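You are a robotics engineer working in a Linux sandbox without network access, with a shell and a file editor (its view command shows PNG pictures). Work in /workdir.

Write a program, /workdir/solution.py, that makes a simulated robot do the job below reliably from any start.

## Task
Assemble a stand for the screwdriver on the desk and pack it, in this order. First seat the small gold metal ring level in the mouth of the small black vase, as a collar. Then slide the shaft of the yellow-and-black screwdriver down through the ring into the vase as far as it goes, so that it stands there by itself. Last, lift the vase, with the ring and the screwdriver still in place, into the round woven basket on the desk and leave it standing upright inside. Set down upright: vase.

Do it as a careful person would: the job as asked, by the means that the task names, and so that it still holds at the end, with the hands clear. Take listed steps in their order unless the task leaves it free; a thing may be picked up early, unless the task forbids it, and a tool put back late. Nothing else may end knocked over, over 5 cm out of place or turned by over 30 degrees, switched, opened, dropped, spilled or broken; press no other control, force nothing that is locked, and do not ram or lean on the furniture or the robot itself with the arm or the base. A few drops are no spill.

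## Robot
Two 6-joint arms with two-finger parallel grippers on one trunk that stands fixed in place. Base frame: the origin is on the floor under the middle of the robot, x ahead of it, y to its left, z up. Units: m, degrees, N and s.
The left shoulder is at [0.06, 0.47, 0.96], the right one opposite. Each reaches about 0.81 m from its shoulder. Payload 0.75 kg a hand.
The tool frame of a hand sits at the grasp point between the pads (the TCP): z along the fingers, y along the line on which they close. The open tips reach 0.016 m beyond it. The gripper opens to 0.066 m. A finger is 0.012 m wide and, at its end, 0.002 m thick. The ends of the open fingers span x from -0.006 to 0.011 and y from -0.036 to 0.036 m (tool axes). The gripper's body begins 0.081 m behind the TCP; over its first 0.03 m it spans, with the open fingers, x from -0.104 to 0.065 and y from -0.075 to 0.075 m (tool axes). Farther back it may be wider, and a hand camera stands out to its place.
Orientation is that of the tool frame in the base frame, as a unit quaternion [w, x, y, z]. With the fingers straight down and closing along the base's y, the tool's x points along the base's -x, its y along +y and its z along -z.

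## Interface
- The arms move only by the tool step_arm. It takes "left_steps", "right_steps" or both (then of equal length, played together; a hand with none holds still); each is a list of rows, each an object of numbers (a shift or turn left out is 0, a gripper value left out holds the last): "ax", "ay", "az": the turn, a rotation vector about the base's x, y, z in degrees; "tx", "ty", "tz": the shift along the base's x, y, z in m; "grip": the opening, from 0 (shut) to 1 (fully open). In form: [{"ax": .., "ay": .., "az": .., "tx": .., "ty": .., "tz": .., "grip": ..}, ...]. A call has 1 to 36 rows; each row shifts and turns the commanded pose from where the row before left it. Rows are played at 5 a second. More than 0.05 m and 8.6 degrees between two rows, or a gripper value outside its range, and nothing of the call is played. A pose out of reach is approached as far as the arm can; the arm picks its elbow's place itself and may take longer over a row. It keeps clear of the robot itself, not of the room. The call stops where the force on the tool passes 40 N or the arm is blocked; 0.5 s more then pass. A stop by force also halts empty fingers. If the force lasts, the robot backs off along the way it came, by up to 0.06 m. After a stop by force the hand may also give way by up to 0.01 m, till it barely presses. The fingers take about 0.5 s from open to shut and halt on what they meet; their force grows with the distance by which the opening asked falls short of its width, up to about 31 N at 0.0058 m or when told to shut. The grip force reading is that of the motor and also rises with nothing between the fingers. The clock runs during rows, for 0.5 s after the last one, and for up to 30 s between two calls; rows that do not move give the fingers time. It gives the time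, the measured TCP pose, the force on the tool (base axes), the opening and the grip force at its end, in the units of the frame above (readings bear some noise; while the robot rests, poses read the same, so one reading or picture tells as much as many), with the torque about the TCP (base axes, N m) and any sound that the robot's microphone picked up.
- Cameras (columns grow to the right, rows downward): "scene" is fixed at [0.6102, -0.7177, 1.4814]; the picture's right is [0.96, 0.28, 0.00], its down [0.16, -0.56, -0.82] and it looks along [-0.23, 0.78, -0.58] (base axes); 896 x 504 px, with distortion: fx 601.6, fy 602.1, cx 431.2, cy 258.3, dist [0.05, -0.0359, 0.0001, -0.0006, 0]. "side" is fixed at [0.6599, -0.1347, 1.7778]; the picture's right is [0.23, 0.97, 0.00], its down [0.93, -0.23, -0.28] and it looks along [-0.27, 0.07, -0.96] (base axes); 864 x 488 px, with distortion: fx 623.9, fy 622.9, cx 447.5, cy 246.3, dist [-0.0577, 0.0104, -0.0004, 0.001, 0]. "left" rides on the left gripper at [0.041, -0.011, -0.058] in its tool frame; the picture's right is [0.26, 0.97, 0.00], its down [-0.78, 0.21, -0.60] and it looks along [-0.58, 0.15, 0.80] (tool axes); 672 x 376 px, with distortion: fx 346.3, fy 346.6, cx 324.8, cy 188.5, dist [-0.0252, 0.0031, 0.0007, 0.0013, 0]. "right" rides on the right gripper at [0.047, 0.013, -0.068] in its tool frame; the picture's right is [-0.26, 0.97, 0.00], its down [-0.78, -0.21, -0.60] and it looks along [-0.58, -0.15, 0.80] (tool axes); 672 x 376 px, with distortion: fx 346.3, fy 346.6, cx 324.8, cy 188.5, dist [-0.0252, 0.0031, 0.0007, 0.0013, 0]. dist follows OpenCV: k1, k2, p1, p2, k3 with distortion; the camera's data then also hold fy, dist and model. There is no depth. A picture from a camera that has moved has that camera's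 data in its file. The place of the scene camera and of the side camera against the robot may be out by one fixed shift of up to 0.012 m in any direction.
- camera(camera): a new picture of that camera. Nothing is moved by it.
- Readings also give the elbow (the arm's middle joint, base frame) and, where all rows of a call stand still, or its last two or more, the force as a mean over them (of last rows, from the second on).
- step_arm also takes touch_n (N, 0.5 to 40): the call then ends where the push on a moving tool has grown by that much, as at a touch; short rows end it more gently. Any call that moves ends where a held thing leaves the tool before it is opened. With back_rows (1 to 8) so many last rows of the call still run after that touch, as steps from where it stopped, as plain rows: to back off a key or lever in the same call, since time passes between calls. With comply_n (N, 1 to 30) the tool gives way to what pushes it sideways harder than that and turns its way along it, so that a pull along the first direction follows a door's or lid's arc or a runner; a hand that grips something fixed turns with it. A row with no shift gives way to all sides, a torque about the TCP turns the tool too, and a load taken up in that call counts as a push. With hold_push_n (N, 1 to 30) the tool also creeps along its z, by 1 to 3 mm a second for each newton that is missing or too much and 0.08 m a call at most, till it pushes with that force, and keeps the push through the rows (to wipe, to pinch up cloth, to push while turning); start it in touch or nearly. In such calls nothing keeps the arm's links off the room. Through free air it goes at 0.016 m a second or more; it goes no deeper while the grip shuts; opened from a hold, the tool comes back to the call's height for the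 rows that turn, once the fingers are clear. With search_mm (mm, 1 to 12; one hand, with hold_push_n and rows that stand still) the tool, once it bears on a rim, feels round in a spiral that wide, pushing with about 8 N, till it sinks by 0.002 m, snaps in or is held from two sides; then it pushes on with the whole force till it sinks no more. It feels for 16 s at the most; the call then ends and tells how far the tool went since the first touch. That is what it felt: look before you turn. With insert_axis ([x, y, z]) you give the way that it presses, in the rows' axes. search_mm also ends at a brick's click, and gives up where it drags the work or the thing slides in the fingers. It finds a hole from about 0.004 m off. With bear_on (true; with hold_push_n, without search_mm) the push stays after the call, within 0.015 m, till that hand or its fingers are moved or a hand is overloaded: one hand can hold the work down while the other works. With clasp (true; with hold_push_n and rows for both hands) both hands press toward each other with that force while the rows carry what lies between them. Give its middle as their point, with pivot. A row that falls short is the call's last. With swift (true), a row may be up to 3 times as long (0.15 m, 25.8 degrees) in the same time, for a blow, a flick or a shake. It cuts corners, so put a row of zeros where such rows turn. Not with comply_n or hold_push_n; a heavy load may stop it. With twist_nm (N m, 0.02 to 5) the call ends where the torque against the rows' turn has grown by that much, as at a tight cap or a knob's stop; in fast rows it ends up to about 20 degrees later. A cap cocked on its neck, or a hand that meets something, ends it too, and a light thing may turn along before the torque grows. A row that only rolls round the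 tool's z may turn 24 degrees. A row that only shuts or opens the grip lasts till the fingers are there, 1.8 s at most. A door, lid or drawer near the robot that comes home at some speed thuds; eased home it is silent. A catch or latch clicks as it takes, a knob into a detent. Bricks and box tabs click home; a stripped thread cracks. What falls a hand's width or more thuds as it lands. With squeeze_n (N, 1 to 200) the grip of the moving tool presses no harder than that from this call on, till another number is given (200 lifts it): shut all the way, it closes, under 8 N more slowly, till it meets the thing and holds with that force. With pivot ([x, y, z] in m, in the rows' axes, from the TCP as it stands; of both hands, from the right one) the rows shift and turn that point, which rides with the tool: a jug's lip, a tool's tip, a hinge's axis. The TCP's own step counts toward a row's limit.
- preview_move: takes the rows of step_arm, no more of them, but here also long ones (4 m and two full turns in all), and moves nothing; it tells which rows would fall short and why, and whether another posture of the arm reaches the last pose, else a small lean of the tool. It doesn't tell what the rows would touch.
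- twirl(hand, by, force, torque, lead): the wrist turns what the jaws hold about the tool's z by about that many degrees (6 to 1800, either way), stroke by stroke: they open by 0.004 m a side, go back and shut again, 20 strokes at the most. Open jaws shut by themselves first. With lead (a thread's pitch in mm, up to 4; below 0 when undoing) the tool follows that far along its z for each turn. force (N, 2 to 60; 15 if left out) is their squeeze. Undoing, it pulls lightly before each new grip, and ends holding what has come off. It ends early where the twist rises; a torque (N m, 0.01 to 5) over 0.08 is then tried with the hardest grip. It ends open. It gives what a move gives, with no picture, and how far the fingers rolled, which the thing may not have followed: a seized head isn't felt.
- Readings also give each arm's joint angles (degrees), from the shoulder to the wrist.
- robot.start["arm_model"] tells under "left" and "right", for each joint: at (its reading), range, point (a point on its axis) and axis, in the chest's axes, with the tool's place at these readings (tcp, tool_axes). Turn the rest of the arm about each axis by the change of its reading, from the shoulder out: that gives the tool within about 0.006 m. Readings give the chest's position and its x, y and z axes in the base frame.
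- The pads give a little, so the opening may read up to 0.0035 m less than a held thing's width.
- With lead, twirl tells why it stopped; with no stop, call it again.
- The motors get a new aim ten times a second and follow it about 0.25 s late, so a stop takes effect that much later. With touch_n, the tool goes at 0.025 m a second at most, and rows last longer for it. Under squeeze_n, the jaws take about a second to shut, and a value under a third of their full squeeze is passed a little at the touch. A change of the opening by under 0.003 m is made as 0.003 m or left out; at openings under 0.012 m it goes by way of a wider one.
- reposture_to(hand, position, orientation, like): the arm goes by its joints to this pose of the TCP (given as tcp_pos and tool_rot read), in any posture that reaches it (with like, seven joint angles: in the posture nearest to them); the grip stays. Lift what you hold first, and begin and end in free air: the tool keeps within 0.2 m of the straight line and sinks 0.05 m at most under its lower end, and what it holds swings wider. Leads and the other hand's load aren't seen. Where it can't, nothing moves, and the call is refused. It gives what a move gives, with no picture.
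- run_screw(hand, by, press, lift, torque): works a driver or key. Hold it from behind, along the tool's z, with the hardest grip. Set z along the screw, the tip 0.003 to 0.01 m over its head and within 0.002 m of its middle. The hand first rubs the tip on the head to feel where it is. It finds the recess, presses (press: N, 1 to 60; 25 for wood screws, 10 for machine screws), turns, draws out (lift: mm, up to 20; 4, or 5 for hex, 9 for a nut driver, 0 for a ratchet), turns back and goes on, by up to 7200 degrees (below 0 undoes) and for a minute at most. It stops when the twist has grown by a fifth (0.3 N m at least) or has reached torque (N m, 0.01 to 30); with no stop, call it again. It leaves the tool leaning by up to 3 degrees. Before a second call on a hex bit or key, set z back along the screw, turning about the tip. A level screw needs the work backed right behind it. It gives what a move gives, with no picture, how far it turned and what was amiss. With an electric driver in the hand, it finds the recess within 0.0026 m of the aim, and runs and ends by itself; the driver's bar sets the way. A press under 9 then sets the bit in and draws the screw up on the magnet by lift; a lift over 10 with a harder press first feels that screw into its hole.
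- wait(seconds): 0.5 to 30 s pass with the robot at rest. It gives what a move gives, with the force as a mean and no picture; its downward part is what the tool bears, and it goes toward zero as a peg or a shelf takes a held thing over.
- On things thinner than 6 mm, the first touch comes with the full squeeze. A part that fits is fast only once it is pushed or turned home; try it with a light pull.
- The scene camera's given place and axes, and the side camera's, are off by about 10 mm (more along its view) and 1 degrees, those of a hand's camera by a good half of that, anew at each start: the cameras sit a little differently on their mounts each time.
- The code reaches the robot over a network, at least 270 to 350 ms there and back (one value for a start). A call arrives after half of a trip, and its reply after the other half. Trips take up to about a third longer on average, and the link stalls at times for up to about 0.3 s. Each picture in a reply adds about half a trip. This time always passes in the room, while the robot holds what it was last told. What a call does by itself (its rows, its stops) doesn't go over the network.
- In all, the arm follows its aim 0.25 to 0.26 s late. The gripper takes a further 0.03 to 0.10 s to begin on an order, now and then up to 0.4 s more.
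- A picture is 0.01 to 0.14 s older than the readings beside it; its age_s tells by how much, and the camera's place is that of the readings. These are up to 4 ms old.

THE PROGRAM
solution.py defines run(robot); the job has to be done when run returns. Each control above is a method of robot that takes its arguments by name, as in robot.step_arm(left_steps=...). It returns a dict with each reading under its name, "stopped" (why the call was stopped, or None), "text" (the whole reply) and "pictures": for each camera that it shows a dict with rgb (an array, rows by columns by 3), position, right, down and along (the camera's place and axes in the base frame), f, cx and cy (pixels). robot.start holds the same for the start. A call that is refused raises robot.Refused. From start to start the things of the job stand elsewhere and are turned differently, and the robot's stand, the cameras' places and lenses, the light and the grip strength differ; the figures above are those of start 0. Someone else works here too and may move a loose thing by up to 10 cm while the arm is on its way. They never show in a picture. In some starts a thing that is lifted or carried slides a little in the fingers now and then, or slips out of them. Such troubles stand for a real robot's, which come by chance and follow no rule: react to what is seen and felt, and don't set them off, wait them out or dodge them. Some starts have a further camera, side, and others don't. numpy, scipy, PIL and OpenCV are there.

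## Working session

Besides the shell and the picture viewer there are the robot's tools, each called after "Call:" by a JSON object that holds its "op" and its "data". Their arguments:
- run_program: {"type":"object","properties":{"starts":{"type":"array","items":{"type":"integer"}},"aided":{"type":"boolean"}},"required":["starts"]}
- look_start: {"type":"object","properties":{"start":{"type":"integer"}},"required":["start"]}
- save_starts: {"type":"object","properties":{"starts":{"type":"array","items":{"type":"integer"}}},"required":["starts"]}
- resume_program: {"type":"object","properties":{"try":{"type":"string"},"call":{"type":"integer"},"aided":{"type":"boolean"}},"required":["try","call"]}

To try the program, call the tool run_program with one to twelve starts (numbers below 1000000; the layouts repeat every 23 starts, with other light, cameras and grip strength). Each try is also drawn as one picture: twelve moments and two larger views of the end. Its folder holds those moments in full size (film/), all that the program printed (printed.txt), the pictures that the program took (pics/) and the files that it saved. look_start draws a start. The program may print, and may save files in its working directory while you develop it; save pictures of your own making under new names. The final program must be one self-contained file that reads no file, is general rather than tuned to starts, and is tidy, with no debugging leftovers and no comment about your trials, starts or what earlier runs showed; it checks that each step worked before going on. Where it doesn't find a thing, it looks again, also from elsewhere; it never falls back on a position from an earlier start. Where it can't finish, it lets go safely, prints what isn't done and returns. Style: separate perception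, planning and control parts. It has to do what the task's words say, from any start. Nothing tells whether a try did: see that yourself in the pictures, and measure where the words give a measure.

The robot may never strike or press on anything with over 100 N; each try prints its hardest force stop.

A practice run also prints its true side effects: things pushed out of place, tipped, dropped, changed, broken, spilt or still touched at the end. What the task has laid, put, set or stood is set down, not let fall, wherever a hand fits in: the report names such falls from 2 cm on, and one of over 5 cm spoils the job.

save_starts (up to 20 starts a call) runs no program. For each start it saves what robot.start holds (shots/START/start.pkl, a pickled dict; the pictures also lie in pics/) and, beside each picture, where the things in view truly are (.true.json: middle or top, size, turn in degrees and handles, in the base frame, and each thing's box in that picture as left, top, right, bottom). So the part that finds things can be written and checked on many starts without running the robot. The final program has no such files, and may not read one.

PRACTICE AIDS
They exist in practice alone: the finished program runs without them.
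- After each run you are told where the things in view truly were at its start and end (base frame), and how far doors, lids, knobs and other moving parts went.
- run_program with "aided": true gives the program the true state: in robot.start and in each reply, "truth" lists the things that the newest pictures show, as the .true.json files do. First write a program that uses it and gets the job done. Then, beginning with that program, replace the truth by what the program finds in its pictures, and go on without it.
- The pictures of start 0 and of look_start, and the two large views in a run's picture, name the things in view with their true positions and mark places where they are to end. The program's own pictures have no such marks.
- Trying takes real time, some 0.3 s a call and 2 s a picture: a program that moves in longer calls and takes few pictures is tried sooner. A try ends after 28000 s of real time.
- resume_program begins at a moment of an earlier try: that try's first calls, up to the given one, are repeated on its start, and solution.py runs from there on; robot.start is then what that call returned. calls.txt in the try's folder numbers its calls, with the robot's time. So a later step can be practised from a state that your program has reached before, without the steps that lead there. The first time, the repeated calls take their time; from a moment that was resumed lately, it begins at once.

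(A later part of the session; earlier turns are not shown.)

```bash
cd /workdir && cat src/20_calibration.py
```

```text
# ======================================================================================
# Calibration: the joints' zero errors and the cameras' mounts, from the grain of the desk
# ======================================================================================

Features = namedtuple("Features", "xy rays descriptors angles")


def finger_silhouette(views):
    """The pixels that stay dark and colourless in all pictures of one hand camera: its open fingers."""
    brightest = np.percentile([cv2.blur(v.rgb, (3, 3)) for v in views], 90, axis=0)
    dark = (brightest[..., 0] < 0.5 * np.percentile(brightest[..., 0], 65)).astype(np.uint8)
    dark = cv2.morphologyEx(dark, cv2.MORPH_OPEN, np.ones((3, 3), np.uint8))
    count, labels, stats, _ = cv2.connectedComponentsWithStats(dark)
    large = [i for i in range(1, count) if stats[i, cv2.CC_STAT_AREA] > 0.02 * dark.size]
    return np.isin(labels, large).astype(np.uint8)


def desk_features(view, usable):
    """SIFT features of the picture as it would look from straight above the desk."""
    cell = 0.001
    grid = desk_grid(cell)
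    grey = np.log(view.rgb.astype(np.float32).mean(2) + 12)
    grey = np.clip(128 + 250 * (grey - cv2.GaussianBlur(grey, (0, 0), 12)), 0, 255).astype(np.uint8)
    uv = view.project(grid).astype(np.float32)
    flat = cv2.remap(grey, uv, None, cv2.INTER_CUBIC, borderValue=128)
    mask = cv2.erode(cv2.remap(usable, uv, None, cv2.INTER_NEAREST), np.ones((7, 7), np.uint8))
    points, descriptors = cv2.SIFT_create(2500, contrastThreshold=0.015, edgeThreshold=8).detectAndCompute(flat, mask)
    if len(points) < 12:
        return None
    places = grid[0, 0] + cell * np.array([[k.pt[1], k.pt[0], 0.0] for k in points])
    return Features(places[:, :2].astype(np.float32), view.local_rays(view.project(places)),
                    np.sqrt(descriptors / descriptors.sum(1, keepdims=True)),
                    np.array([k.angle for k in points], np.float32))


def match_features(a, b):
    """Index pairs of the features that show the same spots of the desk."""
    cost = 2 - 2 * a.descriptors @ b.descriptors.T
    apart = np.hypot(a.xy[:, None, 0] - b.xy[None, :, 0], a.xy[:, None, 1] - b.xy[None, :, 1])
    cost[(apart > 0.1) | (np.abs((a.angles[:, None] - b.angles[None] + 180) % 360 - 180) > 25)] = 4
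    rows, best = np.arange(len(cost)), cost.argmin(1)
    first, second = np.partition(cost, 1, axis=1)[:, :2].T
    good = (first < 0.6 * second) & (first < 0.25) & (cost.argmin(0)[best] == rows)
    rows, best = rows[good], best[good]
    if len(rows) >= 10:
        _, inliers = cv2.findHomography(1000 * a.xy[rows], 1000 * b.xy[best], cv2.RANSAC, 1.5)
        if inliers is not None and inliers.sum() >= 10:
            kept = np.flatnonzero(inliers.ravel())
            kept = kept[::len(kept) // 80 + 1]
            return rows[kept], best[kept]
    return rows[:0], best[:0]


class Calibration:
    """Finds how the arms and cameras truly stand, and puts each new picture in its true place."""

    def __init__(self, chains, cameras):
        self.chains = chains
        self.slots, spread = {}, []
        for name in cameras:
            start = len(spread)
            if name in HANDS:  # turn and shift of the mount, then the joints' zero errors
                spread += [0.008] * 3 + [0.005] * 3 + [0.015, 0.008, 0.008, 0.04, 0.03, 0.05]
            else:
                spread += [0.015] * 3 + [0.01] * 3
            self.slots[name] = slice(start, len(spread))
        self.spread = np.array(spread)
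        self.values = np.zeros(len(spread))

    def mounted(self, view, values):
        """The camera's pose with the error of its mount, but not that of the arm, taken out."""
        own = values[self.slots[view.name]]
        frame = view.tool.R if view.tool else np.eye(3)
        return Pose(view.given.p + frame @ own[3:6], turn(frame @ own[:3]) @ view.given.R)

    def camera_pose(self, view, values):
        pose = self.mounted(view, values)
        if view.name not in HANDS:
            return pose
        R, t = self.chains[view.name].correction(view.joints[view.name], values[self.slots[view.name]][6:])
        return Pose(R @ pose.p + t, R @ pose.R)

    def place(self, view):
        """Gives the view its true pose, and marks where the robot stands in front of the scene."""
        view.p, view.R = self.camera_pose(view, self.values)
        view.depth[:] = 9.0
        for hand, chain in self.chains.items():
            if hand == view.name:
                tool = chain.true_pose(view.joints[hand])
                for corners in finger_corners(hand, view.openings[hand]):
                    corners[[0, 3]] += [[1.0], [0.35]] * (corners[[0, 3]] - corners[[1, 2]])
                    uv = view.project(tool.p + corners @ tool.R.T)
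                    wedge = np.vstack([uv, uv[[0, 3]] + 400 * unit(uv[[0, 3]] - uv[[1, 2]])]).astype(np.int32)
                    cv2.fillConvexPoly(view.depth, cv2.convexHull(wedge), 0.0)
                    cv2.polylines(view.depth, [cv2.convexHull(wedge)], True, 0.0, 7)
                continue
            centres, radii = chain.spheres(view.joints[hand], view.openings[hand])
            depths = (centres - view.p) @ view.R[:, 2]
            for i in np.argsort(-depths):
                if depths[i] > radii[i]:
                    size = int(1.1 * radii[i] / depths[i] * view.K[0, 0]) + 2
                    cv2.circle(view.depth, tuple(view.project(centres[i]).astype(int).tolist()), size, depths[i], -1)
        return view

    def finger_misfit(self, view, distance_map, values):
        """How far, in pixels, the edges of the finger model lie from those of the silhouette."""
        corners = finger_corners(view.name, view.openings[view.name])
        shares = np.linspace(0.15, 0.85, 5)[:, None]
        points = (corners[:, :-1, None] + shares * np.diff(corners, axis=1)[:, :, None]).reshape(-1, 3)
        camera = self.mounted(view, values)
        uv = view.pixels((view.tool.p + points @ view.tool.R.T - camera.p) @ camera.R)
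        return ndimage.map_coordinates(distance_map, [uv[:, 1], uv[:, 0]], order=1, mode="nearest")

    def fit(self, views):
        """Adjusts all errors so that the views agree on the desk. Returns the good matches per camera."""
        masks, outlines = {}, []
        for hand in HANDS:
            own = [v for v in views if v.name == hand]
            fingers = finger_silhouette(own)
            masks[hand] = cv2.erode(1 - fingers, np.ones((9, 9), np.uint8))
            signed = ndimage.distance_transform_edt(1 - fingers) - ndimage.distance_transform_edt(fingers)
            outlines.append((own[0], ndimage.gaussian_filter(signed, 1.0)))
        features = [desk_features(self.place(v), masks.get(v.name, 1) * (v.depth > 5).astype(np.uint8)) for v in views]
        owners, rays = [], []
        for i, j in combinations(range(len(views)), 2):
            if features[i] and features[j]:
                a, b = match_features(features[i], features[j])
                owners += [(i, j)] * len(a)
                rays += list(zip(features[i].rays[a], features[j].rays[b]))
        if not owners:
            return dict.fromkeys(self.slots, 0)
        owners, rays = np.array(owners), np.array(rays)

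        def desk_misfit(values):
            poses = [self.camera_pose(v, values) for v in views]
            origins = np.array([pose.p for pose in poses])[owners]
            directions = np.einsum("nkij,nkj->nki", np.array([pose.R for pose in poses])[owners], rays)
            depths = (DESK_Z - origins[..., 2]) / directions[..., 2]
            spots = origins + directions * depths[..., None]
            return 400 * (spots[:, 0] - spots[:, 1])[:, :2] / np.linalg.norm(depths, axis=1, keepdims=True)

        def residuals(scaled, weights, finger_weight):
            values = scaled * self.spread
            fingers = [finger_weight * self.finger_misfit(v, signed, values) for v, signed in outlines]
            return np.concatenate([(desk_misfit(values) * weights[:, None]).ravel(), scaled, *fingers])

        weights = np.full(len(owners), 0.1)
        for scale, finger_weight in ((8, 0.3), (4, 0.3), (2, 0.5), (1.5, 1), (1, 1), (1, 1)):
            self.values = self.spread * least_squares(
                residuals, self.values / self.spread, args=(weights, finger_weight), loss="soft_l1", max_nfev=4).x
            misfit = np.linalg.norm(desk_misfit(self.values), axis=1)
            weights = 0.5 / (1 + (misfit / scale) ** 2)
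        for hand in HANDS:
            self.chains[hand].zero_error = self.values[self.slots[hand]][6:].copy()
        self.debug = (np.median(misfit), [self.finger_misfit(v, s, self.values) for v, s in outlines], outlines)
        names = np.array([self.place(v).name for v in views])[owners]
        return {name: int(np.sum((names == name).any(1) & (misfit < 1.5))) for name in self.slots}
```

```bash
cd /workdir && cat src/30_perception.py
```

```text
# ======================================================================================
# Perception: the outlines of the four things, and where they fit the pictures
# ======================================================================================

Outline = namedtuple("Outline", "points across lengths yellow")
Match = namedtuple("Match", "pose score seen")  # seen: how many whole outlines the views show together


class Solid:
    """A body of revolution about its own z.

    The profile lists (radius, height) in mm, counterclockwise round the material. Its stretches
    that are named in yellow have that colour, and its corners named in lines show as edges.
    """

    def __init__(self, name, profile, yellow=(), lines=(), step=0.004, sectors=40):
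        self.name = name
        self.corners = np.array(profile, float) / 1000
        counts = (np.linalg.norm(np.diff(self.corners, axis=0), axis=1) / step).astype(int) + 1
        stretch = np.repeat(np.arange(len(counts)), counts)
        shares = np.concatenate([np.arange(n) / n for n in counts])
        self.starts = self.corners[stretch] + shares[:, None] * np.diff(self.corners, axis=0)[stretch]
        self.runs = np.diff(np.vstack([self.starts, self.corners[-1]]), axis=0)
        self.normals = unit(self.runs[:, ::-1] * [1, -1])
        self.yellow = np.isin(stretch, yellow)
        self.lines = np.isin(stretch, lines) & (shares == 0)
        self.azimuths = np.linspace(0, 2 * np.pi, sectors, endpoint=False)
        self.radius, self.height = self.corners.max(0)
        self.base = self.corners[:, 1].min()
        self.centre = UP * (self.base + self.height) / 2
        self.size = np.hypot(2 * self.radius, self.height - self.base)
        self.material = np.zeros((500, 200), np.uint8)  # [height, radius] in half millimetres
        cv2.fillPoly(self.material, [np.rint((self.corners - [0, self.base]) * 2000 + [0, 1]).astype(np.int32)], 1)

    def distance(self, pose, points):
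        """How far each of the points lies from the body's surface."""
        local = (points - pose.p) @ pose.R
        flat = np.column_stack([np.hypot(local[:, 0], local[:, 1]), local[:, 2]])[:, None] - self.corners[:-1]
        sides = np.diff(self.corners, axis=0)
        shares = np.clip(np.sum(flat * sides, axis=2) / np.sum(sides ** 2, axis=1), 0, 1)
        return np.linalg.norm(flat - shares[..., None] * sides, axis=2).min(1)

    def hides(self, pose, points, camera, margin=0.0):
        """Which of the points the body hides from a camera at that place."""
        points, camera = (points - pose.p) @ pose.R, (camera - pose.p) @ pose.R
        rays = unit(camera - points)
        nearest = np.sum((self.centre - points) * rays, axis=1, keepdims=True)
        along = nearest + np.arange(-self.size / 2, self.size / 2, 0.0015)
        spots = points[:, None] + along[..., None] * rays[:, None]
        rows = np.clip((spots[..., 2] - self.base) * 2000 + 1.5, 0, 499).astype(int)
        columns = np.clip(np.hypot(spots[..., 0], spots[..., 1]) * 2000 + 0.5, 0, 199).astype(int)
        return np.any((self.material[rows, columns] > 0) & (along > margin), axis=1)

    def outline(self, pose, camera):
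        """Points on the edges that a camera sees, each with the direction across its edge."""
        def spun(flat, azimuth):
            return np.stack([flat[:, 0] * np.cos(azimuth), flat[:, 0] * np.sin(azimuth), flat[:, 1]], -1)

        eye = (camera - pose.p) @ pose.R
        bearing, distance = np.arctan2(eye[1], eye[0]), np.hypot(eye[0], eye[1])
        middles = self.starts + self.runs / 2
        level = np.sum(self.normals * (middles - [0, eye[2]]), axis=1)
        slope = self.normals[:, 0] * distance

        flanks = np.tile(np.flatnonzero(np.abs(level) < np.abs(slope)), 2)
        sides = bearing + np.arccos(level[flanks] / slope[flanks]) * np.repeat([-1, 1], len(flanks) // 2)
        facing = slope[:, None] * np.cos(self.azimuths - bearing) > level[:, None]
        before, yellow_before = np.roll(facing, 1, axis=0), np.roll(self.yellow, 1)
        stripe = facing & before & (self.lines | (self.yellow != yellow_before))[:, None]
        node, sector = np.nonzero((stripe | (facing != before)) & (self.starts[:, :1] > 0))
        turned, stripe = self.azimuths[sector], stripe[node, sector]
        outward = unit(self.normals[node] + self.normals[node - 1])
        away = np.where(stripe[:, None], self.runs[node] * np.where(self.yellow[node], -1, 1)[:, None], outward)
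        shown = np.where(facing[node, sector], self.yellow[node], yellow_before[node])
        arcs = np.column_stack([self.starts[node, 0] * self.azimuths[1], np.zeros(len(node))])

        points = np.vstack([spun(middles[flanks], sides), spun(self.starts[node], turned)])
        normals = np.vstack([spun(self.normals[flanks], sides), spun(outward, turned)])
        runs = np.vstack([spun(self.runs[flanks], sides), spun(arcs, turned + np.pi / 2)])
        away = np.vstack([normals[:len(flanks)], spun(away, turned)])
        yellow = np.r_[self.yellow[flanks], np.where(stripe, self.yellow[node] != yellow_before[node], shown)]
        across = np.cross(runs, unit(eye - points))
        across *= np.sign(np.sum(across * away, axis=1, keepdims=True))
        free = ~self.hides(pose, pose.p + (points + 0.0007 * normals) @ pose.R.T, camera, 0.002)
        return Outline(pose.p + points[free] @ pose.R.T, unit(across[free]) @ pose.R.T,
                       np.linalg.norm(across[free], axis=1), yellow[free])


RING = Solid("ring", [(15.5 + 4 * np.cos(a), 4 * np.sin(a)) for a in np.linspace(0, 2 * np.pi, 13)],
             yellow=range(12), sectors=30)
VASE = Solid("vase", [(0, 0), (25, 0), (40, 38.5), (19.8, 90.5), (24.6, 110), (22.5, 110), (17, 90.5), (36, 38.5), (22, 6), (0, 6)],
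             lines=[4])
DRIVER = Solid("screwdriver", [(0, 0), (1, 0), (2.7, 9), (2.7, 95.5), (7, 95.5), (11.7, 99), (13.7, 105), (12.8, 126), (16, 145),
                (16.3, 179), (17.2, 189), (14.5, 197), (7, 201.5), (0, 202.5)],
               yellow=[3, 4, 5, 6, 9, 10, 11, 12], sectors=24)
BASKET = Solid("basket", [(0, 0), (55, 0), (63, 22), (67.5, 45), (72.5, 65), (72.5, 70), (67, 70), (67, 64), (63, 45), (58, 24),
                (49, 5), (0, 5)], lines=[6, 10], step=0.008, sectors=64)


def edge_strengths(view, outline, offsets):
    """For each outline point and each offset across it, how much of an edge the picture shows (0 to 1)."""
    spacing = offsets[1] - offsets[0]
    rays = unit(outline.points - view.p)
    along = np.cross(outline.across, rays) * outline.lengths[:, None]
    spots = outline.points[:, None] + offsets[:, None] * outline.across[:, None]
    colours = np.mean([sample(view.colours, view.project(spots + k * along[:, None])) for k in (-0.33, 0, 0.33)], 0)
    blur = max(0.0004, 0.8 * view.pixel_size(outline.points[0]), 0.7 * spacing) / spacing
    slopes = 3 * blur * ndimage.gaussian_filter1d(colours, blur, axis=1, order=1)
    plain = np.linalg.norm(slopes[..., :3], axis=-1) / 0.35
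    strength = np.where(outline.yellow[:, None], np.maximum(-slopes[..., 3], 0) / 0.2, plain) ** 2
    return strength / (1 + strength) * view.sees(spots)


def fit_outline(solid, pose, views, freedom, pivot=None, others=()):
    """Moves a body till its outline lies on the edges in the views.

    Each row of freedom is a motion that may be needed, at its likely size: a turn about the
    pivot (a point in the body's own frame) and a shift. Others are (solid, pose) that may hide it.
    """
    freedom = np.array(freedom, float)
    pivot = solid.centre if pivot is None else pivot
    start, chance = pose, np.random.default_rng(0)
    amounts, score, seen = np.zeros(len(freedom)), 0.0, 0.0
    reach = np.linalg.norm(freedom * ([solid.size / 3] * 3 + [1] * 3), axis=1).max()
    for scope in (1.0, 0.4, 0.15, 0.0):
        span = max(3 * scope * reach, 0.005)
        offsets = np.linspace(-span, span, 41)
        strengths, levers, weights, seen = [], [], [], 0.0
        for view in views:
            whole = solid.outline(pose, view.p)
            shown = view.sees(whole.points)
            for other, place in others:
                shown &= ~other.hides(place, whole.points, view.p)
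            if shown.sum() >= 8:
                part = Outline(*(field[shown] for field in whole))
                arms = part.points - pose.p - pose.R @ pivot
                strengths.append(edge_strengths(view, part, offsets))
                levers.append(np.hstack([np.cross(arms, part.across), part.across]) @ freedom.T)
                weights.append(part.lengths / (0.0005 + view.pixel_size(pose.p)))
                seen += part.lengths.sum() / whole.lengths.sum()
        if not strengths:
            return Match(pose, 0.0, 0.0)
        strengths, levers, weights = np.vstack(strengths), np.vstack(levers), np.concatenate(weights)
        weights /= weights.sum()

        tries = scope * chance.normal(size=(600, len(freedom))) * chance.uniform(0, 1.6, (600, 1))
        places = np.clip(np.rint(tries @ levers.T / (offsets[1] - offsets[0])) + 20, 0, 40).astype(int)
        merit = strengths[np.arange(len(weights)), places] @ weights - 0.004 * np.sum((amounts + tries) ** 2, axis=1)
        step = tries[merit.argmax()]
        for _ in range(6):
            pull = strengths ** 2 * np.exp(-0.5 * ((offsets - (levers @ step)[:, None]) / (span / 8)) ** 2)
            trust = 60 * weights * pull.sum(1) / (pull.sum(1) + 0.5) / (span / 8) ** 2
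            wanted = pull @ offsets / (pull.sum(1) + 1e-9)
            step = np.linalg.solve(levers.T * trust @ levers + np.eye(len(step)), levers.T @ (trust * wanted) - amounts)
        amounts = amounts + step
        motion = amounts @ freedom
        R = turn(motion[:3]) @ start.R
        pose = Pose(start.p + (start.R - R) @ pivot + motion[3:], R)
        on_edge = np.abs(offsets - (levers @ step)[:, None]) < 0.0008
        score = weights @ ((strengths * on_edge).max(1) - np.median(strengths, axis=1))
    return Match(pose, float(score), seen)


def shifts(*vectors):
    return [np.r_[0, 0, 0, vector] for vector in vectors]


def turns(*vectors):
    return [np.r_[vector, 0, 0, 0] for vector in vectors]


def on_desk(reach):
    """The freedom of a thing that stands on the desk, about that far from where it is thought to be."""
    return shifts([reach, 0, 0], [0, reach, 0], [0, 0, 0.0005])


CELL = 0.002


def overhead(views, z):
    """Brightness and yellowness over the level plane at height z, averaged over the views."""
    grid = desk_grid(CELL, z)
    total, count = np.zeros(grid.shape[:2] + (2,), np.float32), np.zeros(grid.shape[:2] + (1,), np.float32)
    for view in views:
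        shown = view.sees(grid)
        if shown.sum() > 500:
            colours = sample(view.colours, view.project(grid))[..., [1, 3]]
            total[shown] += colours[shown] - np.median(colours[shown], axis=0)
            count[shown] += 1
    return grid, total / (count + 0.3)


def band_mean(image, inner, outer):
    """The mean of an overhead image between two radii round each cell."""
    steps = CELL * np.arange(-int(outer / CELL), int(outer / CELL) + 1)
    distance = np.hypot(*np.meshgrid(steps, steps))
    kernel = ((distance >= inner) & (distance <= outer)).astype(np.float32)
    return cv2.filter2D(image, -1, kernel / kernel.sum())


def peaks(merit, count):
    """The cells of the highest local maxima within the hands' reach."""
    x, y, _ = np.moveaxis(desk_grid(CELL), -1, 0)
    in_reach = (x > 0.23) & (x < 0.74) & (np.abs(y) < 0.36)
    tops = np.argwhere((merit == ndimage.maximum_filter(merit, 15)) & (merit > 0) & in_reach)
    return [tuple(top) for top in tops[np.argsort(-merit[tuple(tops.T)])[:count]]]


def standing(point, z=DESK_Z):
    return Pose(np.array([point[0], point[1], z]), np.eye(3))


def lying_driver(tip, yaw):
    """The screwdriver at rest on the desk, pointing along a heading."""
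    return Pose(np.array([tip[0], tip[1], DESK_Z + 0.006]), frame_about(0.055 * UP - heading(yaw)))


def ring_guesses(views):
    grid, image = overhead(views, DESK_Z + 0.005)
    yellow = image[..., 1]
    merit = band_mean(yellow, 0.013, 0.019) - np.maximum(band_mean(yellow, 0, 0.008), band_mean(yellow, 0.024, 0.032))
    return [(merit[cell], standing(grid[cell], DESK_Z - RING.base)) for cell in peaks(merit, 3)]


def vase_guesses(views):
    """The mouth shows as a dark spot, or as a yellow one once the ring or the handle is in it."""
    grid, image = overhead(views, DESK_Z + VASE.height - 0.004)
    dark = band_mean(image[..., 0], 0.024, 0.034) - band_mean(image[..., 0], 0, 0.015)
    yellow = band_mean(image[..., 1], 0.01, 0.02) - band_mean(image[..., 1], 0.026, 0.036)
    return [(merit[cell], standing(grid[cell])) for merit in (dark, yellow) for cell in peaks(merit, 4)]


def basket_guesses(views):
    grid, image = overhead(views, DESK_Z + BASKET.height)
    pale = image[..., 1] + 0.2 * image[..., 0]
    merit = band_mean(pale, 0.05, 0.072) - band_mean(pale, 0.078, 0.095)
    return [(merit[cell], standing(grid[cell])) for cell in peaks(merit, 3)]


def driver_guesses(views):
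    """The handle shows as two yellow spots with a dull stretch between them."""
    grid, image = overhead(views, DESK_Z + 0.02)
    spots = band_mean(image[..., 1], 0, 0.009)
    yaws = np.radians(np.arange(0, 180, 7.5))

    def at(along, aside, yaw):
        return np.roll(spots, np.rint(-(turn(UP * yaw) @ [along, aside, 0])[:2] / CELL).astype(int), (0, 1))

    merits = np.array([np.minimum(at(0.04, 0, yaw), at(-0.04, 0, yaw))
                       - np.maximum(spots, (at(0, 0.03, yaw) + at(0, -0.03, yaw)) / 2) for yaw in yaws])
    best, found = merits.max(0), []
    for cell in peaks(best, 3):
        for yaw in yaws[merits[(slice(None),) + cell].argmax()] + np.array([0, np.pi]):
            found.append((best[cell], lying_driver(grid[cell] + 0.151 * heading(yaw), yaw)))
    return found


GUESSES = {VASE: vase_guesses, BASKET: basket_guesses, RING: ring_guesses, DRIVER: driver_guesses}
LEAST_SCORE = {VASE: 0.13, BASKET: 0.14, RING: 0.25, DRIVER: 0.16}
RING_SEAT = 0.111  # the height of a seated ring's middle over the vase's foot
RING_RADIUS, RING_TUBE = 0.016, 0.005
DRIVER_SEAT = 0.012  # the height of the standing screwdriver's tip over the vase's foot
BASKET_FLOOR = 0.006


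def centre_of(solid, pose):
    return pose.p + pose.R @ solid.centre


def lean(pose):
    return angle_between(pose.R[:, 2], UP)


class Scene:
    """Where the things are, kept up to date from the cameras.

    Each thing rides on a carrier: the desk (None), another thing, or an arm.
    """

    def __init__(self, link, calibration):
        self.link, self.calibration = link, calibration
        self.carriers, self.places = {}, {}

    def look(self, *cameras):
        return [self.calibration.place(self.link.picture(name)) for name in cameras if name in self.calibration.slots]

    def frame(self, carrier):
        if carrier is None:
            return Pose(np.zeros(3), np.eye(3))
        return self.pose(carrier) if isinstance(carrier, Solid) else carrier.pose

    def pose(self, solid):
        return compose(self.frame(self.carriers[solid]), self.places[solid])

    def note(self, solid, pose, carrier):
        self.carriers[solid], self.places[solid] = carrier, compose(inverse(self.frame(carrier)), pose)

    def forget(self, solid):
        for rider in self.riders(solid):
            del self.carriers[rider], self.places[rider]
        self.carriers.pop(solid, None)
        self.places.pop(solid, None)

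    def riders(self, carrier):
        """The things that ride on a carrier, directly or by way of others."""
        direct = [solid for solid, own in self.carriers.items() if own is carrier]
        return direct + [rider for solid in direct for rider in self.riders(solid)]

    def load(self, arm):
        """The thing in an arm's fingers, or None."""
        return next((solid for solid, carrier in self.carriers.items() if carrier is arm), None)

    def bodies(self, *without):
        return [(solid, self.pose(solid)) for solid in self.places if solid not in without]

    def fit(self, solid, pose, views, freedom, pivot=None):
        return fit_outline(solid, pose, views, freedom, pivot, self.bodies(solid))

    def fit_on_desk(self, solid, pose, views):
        """Fits a thing at rest in those views that show its place best."""
        centre = centre_of(solid, pose)
        near = sorted((v for v in views if np.any(v.sees(solid.outline(pose, v.p).points))), key=lambda v: v.pixel_size(centre))
        return self.fit(solid, pose, near[:6], on_desk(0.004) + (turns(0.05 * UP) if solid is DRIVER else []))

    def search(self, solid, views):
        """The best match for a thing anywhere on the desk, or None."""
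        matches = [(merit * match.score, match) for merit, pose in GUESSES[solid](views)
                   for match in [self.fit_on_desk(solid, pose, views)]
                   if match.score > LEAST_SCORE[solid] and match.seen > 0.5]
        return max(matches, key=lambda pair: pair[0])[1] if matches else None

    def ring_in_mouth(self, views):
        """The best match for the ring in the vase's mouth, at whatever tilt."""
        seat = self.pose(VASE).p + UP * RING_SEAT
        tilts = [0 * UP] + [tilt * heading(yaw) for tilt in (0.6, 1.2) for yaw in np.arange(6) * np.pi / 3]
        freedom = shifts(*np.diag([0.0015, 0.0015, 0.001])) + turns([0.15, 0, 0], [0, 0.15, 0])
        return max((self.fit(RING, Pose(seat, turn(tilt)), views, freedom) for tilt in tilts), key=lambda match: match.score)

    def driver_in_vase(self, views):
        """The best match for the screwdriver standing in the vase, at whatever lean."""
        pivot = UP * (RING_SEAT - DRIVER_SEAT)
        seat = self.pose(VASE).p + UP * RING_SEAT
        tilts = [0 * UP] + [0.2 * heading(yaw) for yaw in np.arange(6) * np.pi / 3]
        freedom = shifts(*np.diag([0.0015, 0.0015, 0.004])) + turns([0.05, 0, 0], [0, 0.05, 0])
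        return max((self.fit(DRIVER, Pose(seat - turn(tilt) @ pivot, turn(tilt)), views, freedom, pivot) for tilt in tilts),
                   key=lambda match: match.score)

    def in_hand(self, solid, views):
        """Follows a held thing, which may have slid between the pads or pivoted on them."""
        arm = self.carriers[solid]
        x, y, z = arm.pose.R.T
        slack = 0.0015 if solid is RING else 0.004
        freedom = shifts(slack * x, 0.0005 * y, slack * z) + turns(0.08 * y) + (turns(0.015 * z) if solid is DRIVER else [])
        match = self.fit(solid, self.pose(solid), views, freedom, inverse(self.places[solid]).p)
        if match.score > LEAST_SCORE[solid]:
            self.note(solid, match.pose, arm)
        return match

    def track(self, views):
        """Follows the things that lie loose on the desk. Returns those that have been moved or are lost."""
        changed = []
        for solid in [solid for solid, carrier in self.carriers.items() if carrier is None]:
            old = self.pose(solid)
            match = self.fit_on_desk(solid, old, views)
            if match.seen < 0.4:
                continue
            if match.score < 1.5 * LEAST_SCORE[solid]:
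                other = self.search(solid, views)
                if other and other.score > 1.3 * match.score:
                    match = other
            if match.score > LEAST_SCORE[solid]:
                self.note(solid, match.pose, None)
                if np.linalg.norm(centre_of(solid, match.pose) - centre_of(solid, old)) > 0.012:
                    changed.append(solid)
            elif match.score < 0.5 * LEAST_SCORE[solid]:
                self.forget(solid)
                changed.append(solid)
        return changed
```

```bash
cd /workdir && cat src/35_clutter.py src/40_planning.py
```

```text
def bare_desk(views, cell):
    """For each view, the cells of the desk where it shows the same wood grain as the other views do."""
    def smooth(image, width):
        return cv2.GaussianBlur(image, (0, 0), width / cell)

    grid, grains, woody = desk_grid(cell), [], []
    for view in views:
        shown = view.sees(grid)
        red, green, blue, _ = cv2.split(smooth(sample(view.colours, view.project(grid)), 0.001))
        grain = green - smooth(green, 0.004)
        grains.append(grain / np.sqrt(smooth(grain ** 2, 0.006) + 0.004 ** 2) * shown)
        woody.append((shown, smooth(red - blue, 0.002)))
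    total, masks = np.sum(grains, axis=0), []
    for grain, (shown, warmth) in zip(grains, woody):
        rest = total - grain
        agrees = shown & (smooth(grain * rest, 0.006) > 0.55 * np.sqrt(smooth(grain ** 2, 0.006) * smooth(rest ** 2, 0.006) + 0.3))
        usual = np.median(warmth[agrees]) if agrees.any() else 0.0
        masks.append(agrees & (np.abs(warmth - usual) < 0.1 + 0.4 * abs(usual)))
    return masks


class Clutter:
    """The space over the desk that other things may fill: all that no camera has seen the bare desk through."""

    VOXEL = 0.008

    def __init__(self, views, bodies, cell=0.0015):
        layers = np.arange(DESK_Z + self.VOXEL / 2, DESK_Z + 0.125, self.VOXEL)
        voxels = np.stack([desk_grid(self.VOXEL, z) for z in layers], axis=2)
        self.origin, sightings = voxels[0, 0, 0], np.zeros(voxels.shape[:3])
        for view, bare in zip(views, bare_desk(views, cell)):
            behind = view.p + (voxels - view.p) * (DESK_Z - view.p[2]) / (voxels[..., 2:] - view.p[2])
            sightings += sample(bare.astype(np.float32), (behind - self.origin)[..., 1::-1] / cell)
        filled = sightings < 1.5
        for solid, pose in bodies:
            filled &= solid.distance(pose, voxels.reshape(-1, 3)).reshape(filled.shape) > 0.022
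        self.filled = filled
        self.gaps = (ndimage.distance_transform_edt(~filled) - 0.5) * self.VOXEL

    def distance(self, points):
        places = (points - self.origin) / self.VOXEL
        above = np.maximum(places[:, 2] - self.gaps.shape[2] + 1, 0) * self.VOXEL
        return np.hypot(ndimage.map_coordinates(self.gaps, places.T, order=1, mode="nearest"), above)
# ======================================================================================
# Planning
# ======================================================================================

LOW_CLUTTER_Z = DESK_Z + 0.055  # only the fingers go lower than this
TRAVEL_Z = DESK_Z + 0.13  # on longer ways nothing goes lower than this
DRIVER_OPENING = 0.045
NECK_HEIGHT = 0.091

# Joint angles in degrees: from where the hands' cameras look the desk over, and where the arms wait.
SURVEY = {"right": [(55, 21, 72, -7, 57, 101), (42, 34, 51, 26, 73, 88), (37, 19, 80, 39, 48, 96),
                    (46, 40, 31, -9, 114, -38), (39, 8, 90, -14, 64, -81), (57, 40, 42, -39, 79, -107),
                    (66, 29, 67, -51, 101, -45), (66, 21, 82, -57, 88, -20)],
          "left": [(59, 33, 49, 11, 82, 83), (53, 37, 43, 14, 79, 96), (53, 21, 66, -2, 88, 25),
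                   (56, 37, 41, -15, 93, -66), (56, 37, 48, -27, 72, -106), (67, 36, 59, -62, 72, -100),
                   (68, 34, 61, -58, 84, -66), (65, 6, 102, -52, 50, -70)]}
PARK = {"right": (55, -28, 106, 0, 88, 40), "left": (62, -28, 106, 0, 88, 45)}

# One way to bring a hand to a pose: by a straight slide from the pose shifted by `back`,
# where the joints stand at `entry`.
Way = namedtuple("Way", "cost arm goal back entry free_axis")


def cheapest(ways):
    return min((way for way in ways if way), key=lambda way: way.cost, default=None)


def awkwardness(chain, q, free_axis):
    """Grows as the arm is stretched, its wrist is straight, or a joint nears its stop."""
    stretch = max(0.0, 0.9 - q[2]) / 0.5
    straight = 0.0 if free_axis is not None else max(0.0, 0.55 - abs(q[4])) / 0.25
    room = np.minimum(q - chain.limits[:, 0], chain.limits[:, 1] - q)[3:]
    return stretch ** 2 + straight ** 2 + np.sum(np.maximum(0.0, 1 - room / 0.4) ** 2) + 0.03 * np.sum(q[[3, 5]] ** 2)


class Planner:
    """Chooses hands, grips and ways that keep clear of everything that is known."""

    def __init__(self, arms, scene):
        self.arms, self.scene = arms, scene

    def surroundings(self, arm, *without):
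        """A function that tells for spheres how far each stays from the things at rest and the other arm."""
        bodies = self.scene.bodies(*without, *self.scene.riders(arm))
        other = next(a for a in self.arms.values() if a is not arm)
        places, sizes = other.chain.spheres(np.radians(PARK[other.hand]), FULL_OPENING)

        def gaps(centres, radii):
            to_arm = (np.linalg.norm(centres[:, None] - places, axis=2) - sizes).min(1) - 0.02
            return np.min([to_arm] + [solid.distance(pose, centres) for solid, pose in bodies], axis=0) - radii
        return gaps

    def way(self, arm, goal, back, opening, gaps, penalty=0.0, free_axis=None):
        """The better way of the wrist to slide to a goal from further back (in the tool's axes), or None."""
        chain, ways, back = arm.chain, [], goal.R @ back
        for q in chain.postures(goal):
            if free_axis is not None:
                q = chain.solve(goal, [*q[:3], 0.0, q[4] * np.cos(q[3]), 0.0], free_axis)
            path = [q]
            while path[-1] is not None and len(path) < 4:
                path.append(chain.solve(shifted(goal, back * len(path) / 3), path[-1], free_axis))
            if path[-1] is None or np.abs(np.diff(path, axis=0)).max() > 0.7:
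                continue
            room = []
            for q in path:
                centres, radii = chain.spheres(q, opening)
                room += [gaps(centres, radii).min(), np.min((centres[:, 2] - radii)[FINGER_COUNT:]) - LOW_CLUTTER_Z + 0.01]
            if min(room) > 0.001:
                cost = max(awkwardness(chain, q, free_axis) for q in path) + 3 * max(0.0, 1 - min(room) / 0.02) ** 2
                ways.append(Way(cost + penalty, arm, goal, back, path[-1], free_axis))
        return cheapest(ways)

    def route(self, arm, goal):
        """Joint angles from where the arm stands to the goal, in an arch that is just high enough."""
        chain, start, gaps = arm.chain, arm.joints, self.surroundings(arm)
        load = [(solid, compose(inverse(arm.pose), self.scene.pose(solid))) for solid in self.scene.riders(arm)]

        def room(q):
            centres, radii = chain.spheres(q, arm.opening)
            for solid, place in load:
                pose = compose(chain.true_pose(q), place)
                axis = np.linspace(solid.base, solid.height, 9)[:, None] * pose.R[:, 2]
                centres, radii = np.vstack([centres, pose.p + axis]), np.r_[radii, [solid.radius] * 9]
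            return np.array([gaps(centres, radii).min() - 0.025, np.min(centres[:, 2] - radii) - TRAVEL_Z])

        needed = np.minimum(0.0, np.minimum(room(start), room(goal))) - 0.003
        travel = np.linalg.norm(chain.pose(goal).p - chain.pose(start).p)
        best = None
        for arch in np.radians([0, 5, 10, 15, 22, 30]):
            shares = eased(int(max((travel + arch) / 0.035, np.abs(goal - start).max() / 0.14)) + 1)
            path = start + np.outer(shares, goal - start) - np.outer(arch * np.sin(np.pi * shares), [0, 1, 0, 0, 0, 0])
            lack = np.max(needed - np.array([room(q) for q in path]))
            if best is None or lack < best[0]:
                best = (lack, path)
            if lack <= 0:
                break
        if best[0] > 0.015:
            raise Setback(f"there is no free way for the {arm.hand} arm")
        return best[1]

    def upright(self, arm, place):
        """The pose of the hand, turned as little as may be, that has its load upright at a place."""
        held = self.scene.places[self.scene.load(arm)]
        axis = arm.pose.R @ held.R[:, 2]
        R = turn(unit(np.cross(axis, UP)) * angle_between(axis, UP)) @ arm.pose.R
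        return Pose(place - R @ held.p, R)

    def put_upright(self, arm, hold, place, back, opening, *without):
        """A way to bring a thing to a place, upright and turned as suits the arm. Hold is the tool in its frame."""
        gaps = self.surroundings(arm, *without)
        poses = [Pose(place, turn(UP * yaw)) for yaw in np.radians(np.arange(0, 360, 10))]
        return cheapest(self.way(arm, compose(pose, hold), back, opening, gaps) for pose in poses)

    def paired(self, solid, groups, put):
        """The cheapest way to take a thing, counting in the way to put it down afterwards.

        Each group lists ways that hold the thing alike.
        """
        best = None
        for take in sorted(filter(None, map(cheapest, groups)), key=lambda way: way.cost):
            if best is None or take.cost < best.cost:
                later = put(take.arm, compose(inverse(self.scene.pose(solid)), take.goal))
                best = cheapest([best, later and take._replace(cost=take.cost + later.cost)])
        return best

    def take_ring(self):
        """By its outer wall, with both fingertips level and just above the desk."""
        groups = []
        for arm, tilt in product(self.arms.values(), np.radians([0, -10, 10, -20, 20])):
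            gaps = self.surroundings(arm, RING)
            pinch = np.array([PAD_MIDDLE, 0.0, TIP_LENGTH - 0.003 + 0.003 * abs(np.sin(tilt))])
            goals = [Pose(self.scene.pose(RING).p - R @ pinch, R)
                     for R in (tool_axes(yaw, tilt) for yaw in np.radians(np.arange(0, 360, 15)))]
            groups.append([self.way(arm, goal, [0, 0, -0.13], FULL_OPENING, gaps, 10 * tilt ** 2) for goal in goals])
        return self.paired(RING, groups, self.put_ring)

    def put_ring(self, arm, hold):
        place = self.scene.pose(VASE).p + UP * (VASE.height + 0.003)
        return self.put_upright(arm, hold, place, [0, 0, -0.06], 0.05, VASE, RING)

    def press_ring(self, yaws):
        """Both fingertips on top of the seated ring, with the hand at one of the headings."""
        top = self.scene.pose(VASE).p + UP * (RING_SEAT + RING_TUBE)
        axes = [(tool_axes(yaw, tilt), 60 * tilt ** 2) for yaw in yaws for tilt in np.radians([0, 8, -8, 16, -16])]
        return cheapest(self.way(arm, Pose(top - R @ [PAD_MIDDLE, 0, TIP_LENGTH], R), [0, 0, -0.05], 0.03,
                                 self.surroundings(arm, VASE, RING), penalty)
                        for arm in self.arms.values() for R, penalty in axes)

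    def take_driver(self):
        """Across its handle, with the fingers leant toward the tip, so that the hand's camera sees the shaft."""
        driver, groups = self.scene.pose(DRIVER), []
        yaw = np.arctan2(-driver.R[1, 2], -driver.R[0, 2])
        for arm, along, tilt in product(self.arms.values(), (0.12, 0.14, 0.165), np.radians([5, 18, 28, 38])):
            gaps, spot, takes = self.surroundings(arm, DRIVER), driver.p + along * driver.R[:, 2], []
            for roll in np.radians([0, -7, 7, -14, 14]):
                R = tool_axes(yaw, tilt, roll)
                below = spot[2] - DESK_Z - 0.001 - 0.005 * np.sin(tilt) - DRIVER_OPENING / 2 * abs(np.sin(roll))
                goal = Pose(spot - R @ [PAD_MIDDLE, 0, TIP_LENGTH + below / R[2, 2]], R)
                penalty = 25 * (roll ** 2 + abs(along - 0.14)) + 3 * (tilt - 0.3) ** 2
                takes += [self.way(arm, goal, back, DRIVER_OPENING, gaps, penalty) for back in (0.12 * UP @ R, [0, 0, -0.13])]
            groups.append(takes)
        return self.paired(DRIVER, groups, self.put_driver)

    def put_driver(self, arm, hold):
        place = self.scene.pose(VASE).p + UP * DRIVER_SEAT
        return self.put_upright(arm, hold, place, 0.135 * UP @ hold.R, DRIVER_OPENING, DRIVER)

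    def vase_way(self, arm, foot, pitch, back, gaps, penalty=0.0):
        """The hand at the vase's neck, coming straight from its shoulder and pointing down by the pitch."""
        outward = foot - arm.chain.shoulder
        R = tool_axes(np.arctan2(outward[1], outward[0]), np.pi / 2 - pitch)
        goal = Pose(foot + UP * NECK_HEIGHT - R @ [PAD_MIDDLE, 0, 0], R)
        return self.way(arm, goal, back(R), FULL_OPENING, gaps, penalty, UP)

    def take_vase(self, put):
        foot = self.scene.pose(VASE).p
        groups = [[self.vase_way(arm, foot, pitch, lambda R: [0, 0, -0.1], self.surroundings(arm), 0.5 * (arm.hand == 'left'))]
                  for arm, pitch in product(self.arms.values(), np.radians([10, 15, 20, 25, 30, 45, 60]))]
        return self.paired(VASE, groups, put)

    def put_vase(self, arm, hold):
        """Into the basket, a little to the hand's side if the hand needs room at the rim."""
        floor = self.scene.pose(BASKET).p + UP * BASKET_FLOOR
        inward = unit((arm.chain.shoulder - floor) * [1, 1, 0])
        gaps = self.surroundings(arm, VASE, *self.scene.riders(VASE))
        return cheapest(self.vase_way(arm, floor + offset * inward, np.arcsin(-hold.R[2, 2]), lambda R: 0.09 * UP @ R, gaps, 60 * offset)
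                        for offset in (0.0, 0.004, 0.008, 0.012))
```

```bash
cd /workdir && cat src/50_control.py src/60_job.py
```

```text
# ======================================================================================
# Control
# ======================================================================================

# A soft joint rests behind its aim: it sags by SAG x its gravity moment, and friction holds it
# up to PLAY + PLAY_PER_LOAD x that moment to either side (degrees; moments in N m).
SAG = np.array([0.0, 0.163, 0.09, 0.73, 0.73, 0.0])
PLAY = np.array([0.16, 0.38, 0.27, 0.16, 0.16, 0.17])
PLAY_PER_LOAD = np.array([0.0, 0.095, 0.025, 0.0, 0.0, 0.0])
TAKE_UP = np.radians([0.15, 0.2, 0.2, 0.2, 0.2, 0.2])  # the travel over which half of the play is taken up
NIMBLE = np.array([0.7, 0.25, 0.8, 1.0, 1.0, 0.3])  # how much each joint is used for the last millimetres


class Link:
    """The line to the robot, which keeps the newest readings."""

    def __init__(self, robot):
        self.robot = robot
        self.reading = robot.start

    def call(self, control, **arguments):
        try:
            reply = getattr(self.robot, control)(**arguments)
        except self.robot.Refused as refusal:
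            raise Setback(f"{control} was refused: {refusal}") from refusal
        if "left_tcp_pos" in reply:
            self.reading = reply
        return reply

    def picture(self, camera):
        return View(camera, self.call("camera", camera=camera)["pictures"][camera], self.reading)


class Arm:
    """Moves one hand to true poses, making up for the sag and the friction of its joints."""

    def __init__(self, link, hand, chain):
        self.link, self.hand, self.chain = link, hand, chain
        self.payload = 0.0
        self.synchronise()

    @property
    def joints(self):
        """The joint angles, refined with the pose reading, which is the finer of the two."""
        coarse = reading_joints(self.link.reading, self.hand)
        pose, points, axes = self.chain.links(coarse)
        jacobian = np.cross(axes, pose.p - points).T
        miss = reading_pose(self.link.reading, self.hand).p - pose.p
        return coarse + jacobian.T @ np.linalg.solve(jacobian @ jacobian.T + 0.01 * np.eye(3), miss)

    @property
    def pose(self):
        return self.chain.true_pose(self.joints)

    @property
    def opening(self):
        return self.link.reading[self.hand + "_gripper_width"]

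    def synchronise(self):
        """Makes the robot's commanded pose a known one, close to where the arm stands."""
        q = self.joints
        self.push = np.zeros(6)  # each joint's place within its play, from -1 to 1
        self.command = self.chain.pose(q - self.lag(q, self.push))
        x, y, z, w = Rotation.from_matrix(self.command.R).as_quat()
        self.link.call("reposture_to", hand=self.hand, position=self.command.p.tolist(),
                       orientation=[float(w), float(x), float(y), float(z)],
                       like=np.degrees(np.insert(q, 2, 0.0)).tolist())

    def sag_and_play(self, q):
        pose, points, axes = self.chain.links(q)
        masses = ((points[2], 0.9, 2), (points[4], 0.75, 3), (0.6 * points[4] + 0.4 * pose.p, 0.75, 5),
                  (pose.p, self.payload, 5))
        moment = np.zeros(6)
        for place, mass, carriers in masses:
            moment[:carriers] += np.sum(np.cross(place - points, -9.81 * mass * UP) * axes, axis=1)[:carriers]
        return np.radians(SAG * moment), np.radians(PLAY + PLAY_PER_LOAD * np.abs(moment))

    def lag(self, q, push):
        sag, play = self.sag_and_play(q)
        return sag - push * play

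    def follow(self, path, opening=None, **options):
        """Plays a list of joint angles, one a row. What the lag model misses now is carried along."""
        previous = self.joints
        expected = self.chain.pose(previous - self.lag(previous, self.push))
        shift, twist = self.command.p - expected.p, self.command.R @ expected.R.T
        rows, length = [], 0.0
        for q in path:
            self.push = np.clip(self.push + (q - previous) / TAKE_UP, -1, 1)
            length += np.linalg.norm(self.chain.pose(q).p - self.chain.pose(previous).p)
            previous = q
            aim = self.chain.pose(q - self.lag(q, self.push))
            share = np.exp(-length / 0.25)
            aim = Pose(aim.p + share * shift, turn(share * turn_vector(twist)) @ aim.R)
            step = np.r_[aim.p - self.command.p, np.degrees(turn_vector(aim.R @ self.command.R.T))]
            parts = int(max(np.linalg.norm(step[:3]) / 0.049, np.linalg.norm(step[3:]) / 8.5)) + 1
            rows += [dict(zip(("tx", "ty", "tz", "ax", "ay", "az"), (step / parts).tolist())) for _ in range(parts)]
            self.command = aim
        rows.append({"tz": 0.0})
        if opening is not None:
            rows[0]["grip"] = opening / FULL_OPENING
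        for first in range(0, len(rows), 36):
            reply = self.link.call("step_arm", **{self.hand + "_steps": rows[first:first + 36]}, **options)
            if reply["stopped"]:
                self.synchronise()
                raise Setback(f"the {self.hand} arm was stopped: {reply['stopped']}")

    def swing(self, goal, pace=0.03, **options):
        """Goes to joint angles along a straight line in joint space."""
        start = self.joints
        travel = np.linalg.norm(self.chain.pose(goal).p - self.chain.pose(start).p)
        count = int(max(travel / pace, np.abs(goal - start).max() / (4 * pace))) + 1
        self.follow([start + (goal - start) * s for s in eased(count)], **options)

    def slide(self, goal, pace=0.02, free_axis=None, opening=None):
        """Goes to a true pose along a straight line."""
        q, start = self.joints, self.pose
        twist = turn_vector(goal.R @ start.R.T)
        count = int(max(np.linalg.norm(goal.p - start.p) / pace, np.linalg.norm(twist) / (4 * pace))) + 1
        path = []
        for s in eased(count):
            q = self.chain.solve(Pose(start.p + s * (goal.p - start.p), turn(s * twist) @ start.R), q, free_axis)
            if q is None:
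                raise Setback(f"the {self.hand} hand cannot reach {goal.p.round(3)}")
            path.append(q)
        self.follow(path, opening)

    def nudge(self, shift):
        """Shifts the TCP by a few millimetres, mainly with the joints that have the least friction."""
        q = self.joints
        pose, points, axes = self.chain.links(q + self.chain.zero_error)
        jacobian = np.cross(axes, pose.p - points).T * NIMBLE
        self.follow([q + NIMBLE * (jacobian.T @ np.linalg.solve(jacobian @ jacobian.T + 1e-4 * np.eye(3), shift))])

    def settle(self, goal, tolerance=0.0012, free_axis=None, pace=0.02):
        """Slides to a pose, then corrects until the readings agree with its place."""
        self.slide(goal, pace, free_axis)
        for _ in range(6):
            miss = goal.p - self.pose.p
            if np.linalg.norm(miss) < tolerance:
                break
            self.nudge(miss)

    def grip(self, opening, squeeze=200):
        rows = [{"grip": opening / FULL_OPENING}, {"tz": 0.0}]
        self.link.call("step_arm", **{self.hand + "_steps": rows}, squeeze_n=squeeze)
# ======================================================================================
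# The job
# ======================================================================================

WIDTHS = {RING: (0.036, 0.045), DRIVER: (0.02, 0.037), VASE: (0.034, 0.052)}  # openings that mean a good grip
SQUEEZE = {RING: 20, DRIVER: 200, VASE: 200}
LEVEL = np.radians(6)


def required(way, purpose):
    if way is None:
        raise Setback(f"neither hand has a way to {purpose}")
    return way


class Job:
    """Does the three steps in their order, and looks before and after each."""

    def __init__(self, robot):
        self.link = Link(robot)
        chains = {hand: Chain(robot.start, hand) for hand in HANDS}
        self.calibration = Calibration(chains, robot.start["pictures"])
        self.arms = {hand: Arm(self.link, hand, chains[hand]) for hand in HANDS}
        self.scene = Scene(self.link, self.calibration)
        self.planner = Planner(self.arms, self.scene)

    # Getting about

    def park(self, *arms):
        for arm in arms:
            goal = np.radians(PARK[arm.hand])
            if np.abs(arm.joints - goal).max() > 0.1:
                arm.follow(self.planner.route(arm, goal))

    def enter(self, way, opening=None):
        """Clears the other arm away and brings this one to the start of its way."""
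        self.park(*(arm for arm in self.arms.values() if arm is not way.arm))
        way.arm.follow(self.planner.route(way.arm, way.entry), opening)

    def survey(self):
        """Looks the desk over from many places with both hands, and then with all cameras."""
        views = []
        self.arms["left"].swing(np.radians(PARK["left"]))
        for hand in ("right", "left"):
            for angles in SURVEY[hand]:
                self.arms[hand].swing(np.radians(angles), pace=0.04)
                views += self.scene.look(hand)
            self.arms[hand].swing(np.radians(PARK[hand]), pace=0.04)
        return views + self.scene.look(*self.calibration.slots)

    def watch(self, arm, *cameras):
        """Checks that the load is still held and that nothing has been moved. Returns the views."""
        views = self.scene.look(arm.hand, "scene", *cameras)
        load = self.scene.load(arm)
        if load:
            self.check_grip(arm, load)
            self.scene.in_hand(load, views)
        moved = self.scene.track(views)
        if moved:
            raise Setback(f"the {moved[0].name} is no longer where it was")
        return views

    def check_grip(self, arm, solid):
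        least, most = WIDTHS[solid]
        if not least < arm.opening < most:
            raise Setback(f"the {solid.name} is not well held: the opening is {arm.opening:.3f} m")

    def take(self, solid, way, opening):
        """Comes closer in stages with a look at each, grips the thing and lifts it."""
        arm, hold = way.arm, compose(inverse(self.scene.pose(solid)), way.goal)
        self.enter(way, opening)
        self.watch(arm, "side")
        for share in (0.55, 0.25):
            arm.slide(shifted(compose(self.scene.pose(solid), hold), share * way.back), free_axis=way.free_axis)
            self.watch(arm)
        arm.settle(compose(self.scene.pose(solid), hold), 0.0012 if solid is RING else 0.002, way.free_axis)
        arm.grip(0.0, SQUEEZE[solid])
        self.check_grip(arm, solid)
        pose = self.scene.pose(solid)
        aside = arm.pose.R[:, 1] * (arm.pose.R[:, 1] @ (arm.pose.p - compose(pose, hold).p))
        self.scene.note(solid, shifted(pose, aside), arm)
        arm.slide(shifted(arm.pose, 0.09 * UP if solid is VASE else way.back), free_axis=way.free_axis)
        self.watch(arm)

    def let_go(self, arm, opening, carrier, back, free_axis=None):
        """Opens the fingers and draws them straight back from the load."""
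        solid = self.scene.load(arm)
        self.scene.note(solid, self.scene.pose(solid), carrier)
        arm.grip(opening)
        arm.slide(shifted(arm.pose, -back * arm.pose.R[:, 2]), free_axis=free_axis)

    # The ring

    def seat_ring(self, arm):
        way = required(self.planner.put_ring(arm, inverse(self.scene.places[RING])), "bring the ring to the vase")
        self.enter(way)

        def aim(offset):
            return self.planner.upright(arm, self.scene.pose(VASE).p + UP * (VASE.height + 0.003) + offset)

        for offset in (0.45 * way.back, 0.007 * UP, None):
            own = self.watch(arm)[:1]
            if offset is None:
                self.scene.in_hand(RING, own)
                mouth = self.scene.fit_on_desk(VASE, self.scene.pose(VASE), own)
                if mouth.score > 2 * LEAST_SCORE[VASE]:
                    self.scene.note(VASE, mouth.pose, None)
            else:
                arm.settle(aim(offset), 0.002)
        arm.settle(aim(0.0005 * UP), 0.001)
        self.let_go(arm, 0.048, VASE, 0.05)
        self.inspect_ring(arm)

    def inspect_ring(self, arm):
        match = self.scene.ring_in_mouth(self.scene.look(arm.hand, "scene", "side"))
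        if match.score < LEAST_SCORE[RING]:
            self.scene.forget(RING)
            raise Setback("the ring is not in the vase's mouth")
        self.scene.note(RING, match.pose, VASE)

    def level_ring(self):
        """Presses the ring home with both fingertips, one of them following its high side down."""
        ring = self.scene.pose(RING)
        tilt = lean(ring)
        across = np.arctan2(ring.R[1, 2], ring.R[0, 2]) + np.pi / 2
        yaws = across + np.arange(0, 2 * np.pi, np.pi if tilt > LEVEL else np.pi / 6)
        way = required(self.planner.press_ring(yaws), "press the ring home")
        arm, hold = way.arm, compose(inverse(self.scene.pose(VASE)), way.goal)
        self.enter(way, 2 * RING_RADIUS * np.cos(tilt) - 0.002)
        self.watch(arm)

        def aim(height):
            return shifted(compose(self.scene.pose(VASE), hold), height * UP)

        arm.settle(aim(RING_RADIUS * np.sin(tilt) + 0.005))
        for angle in np.arange(tilt - 0.25, 0.15, -0.25):
            arm.slide(aim(RING_RADIUS * np.sin(angle)), pace=0.002, opening=2 * RING_RADIUS * np.cos(angle) - 0.002)
        arm.slide(aim(-0.005), pace=0.002, opening=2 * RING_RADIUS - 0.003)
        arm.slide(aim(0.03))
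        self.inspect_ring(arm)

    # The screwdriver

    def stand_driver(self, arm):
        way = required(self.planner.put_driver(arm, inverse(self.scene.places[DRIVER])), "bring the screwdriver to the vase")
        self.enter(way)

        def aim(height):
            return self.planner.upright(arm, self.scene.pose(VASE).p + UP * height)

        other = next(hand for hand in HANDS if hand != arm.hand)
        for height in (RING_SEAT + 0.02, RING_SEAT - 0.015, DRIVER_SEAT + 0.02):
            self.watch(arm, other, "side")
            arm.settle(aim(height), 0.002)
        self.watch(arm, other, "side")
        arm.slide(aim(DRIVER_SEAT - 0.002), pace=0.004)
        self.let_go(arm, 0.06, VASE, 0.07)
        match = self.scene.driver_in_vase(self.scene.look(*self.calibration.slots))
        if match.score < LEAST_SCORE[DRIVER]:
            self.scene.forget(DRIVER)
            raise Setback("the screwdriver does not stand in the vase")
        self.scene.note(DRIVER, match.pose, VASE)

    # The vase

    def pack_vase(self, arm):
        way = required(self.planner.put_vase(arm, inverse(self.scene.places[VASE])), "bring the vase to the basket")
        spot = compose(way.goal, self.scene.places[VASE]).p - self.scene.pose(BASKET).p

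        def aim(height):
            return self.planner.upright(arm, self.scene.pose(BASKET).p + spot + UP * height)

        for height in (0.09, 0.02):
            arm.slide(aim(height), pace=0.015, free_axis=UP)
            self.watch(arm, "side")
        arm.settle(aim(0.008), 0.002, UP)
        arm.slide(aim(-0.003), pace=0.003, free_axis=UP)
        self.let_go(arm, FULL_OPENING, BASKET, 0.09, UP)
```

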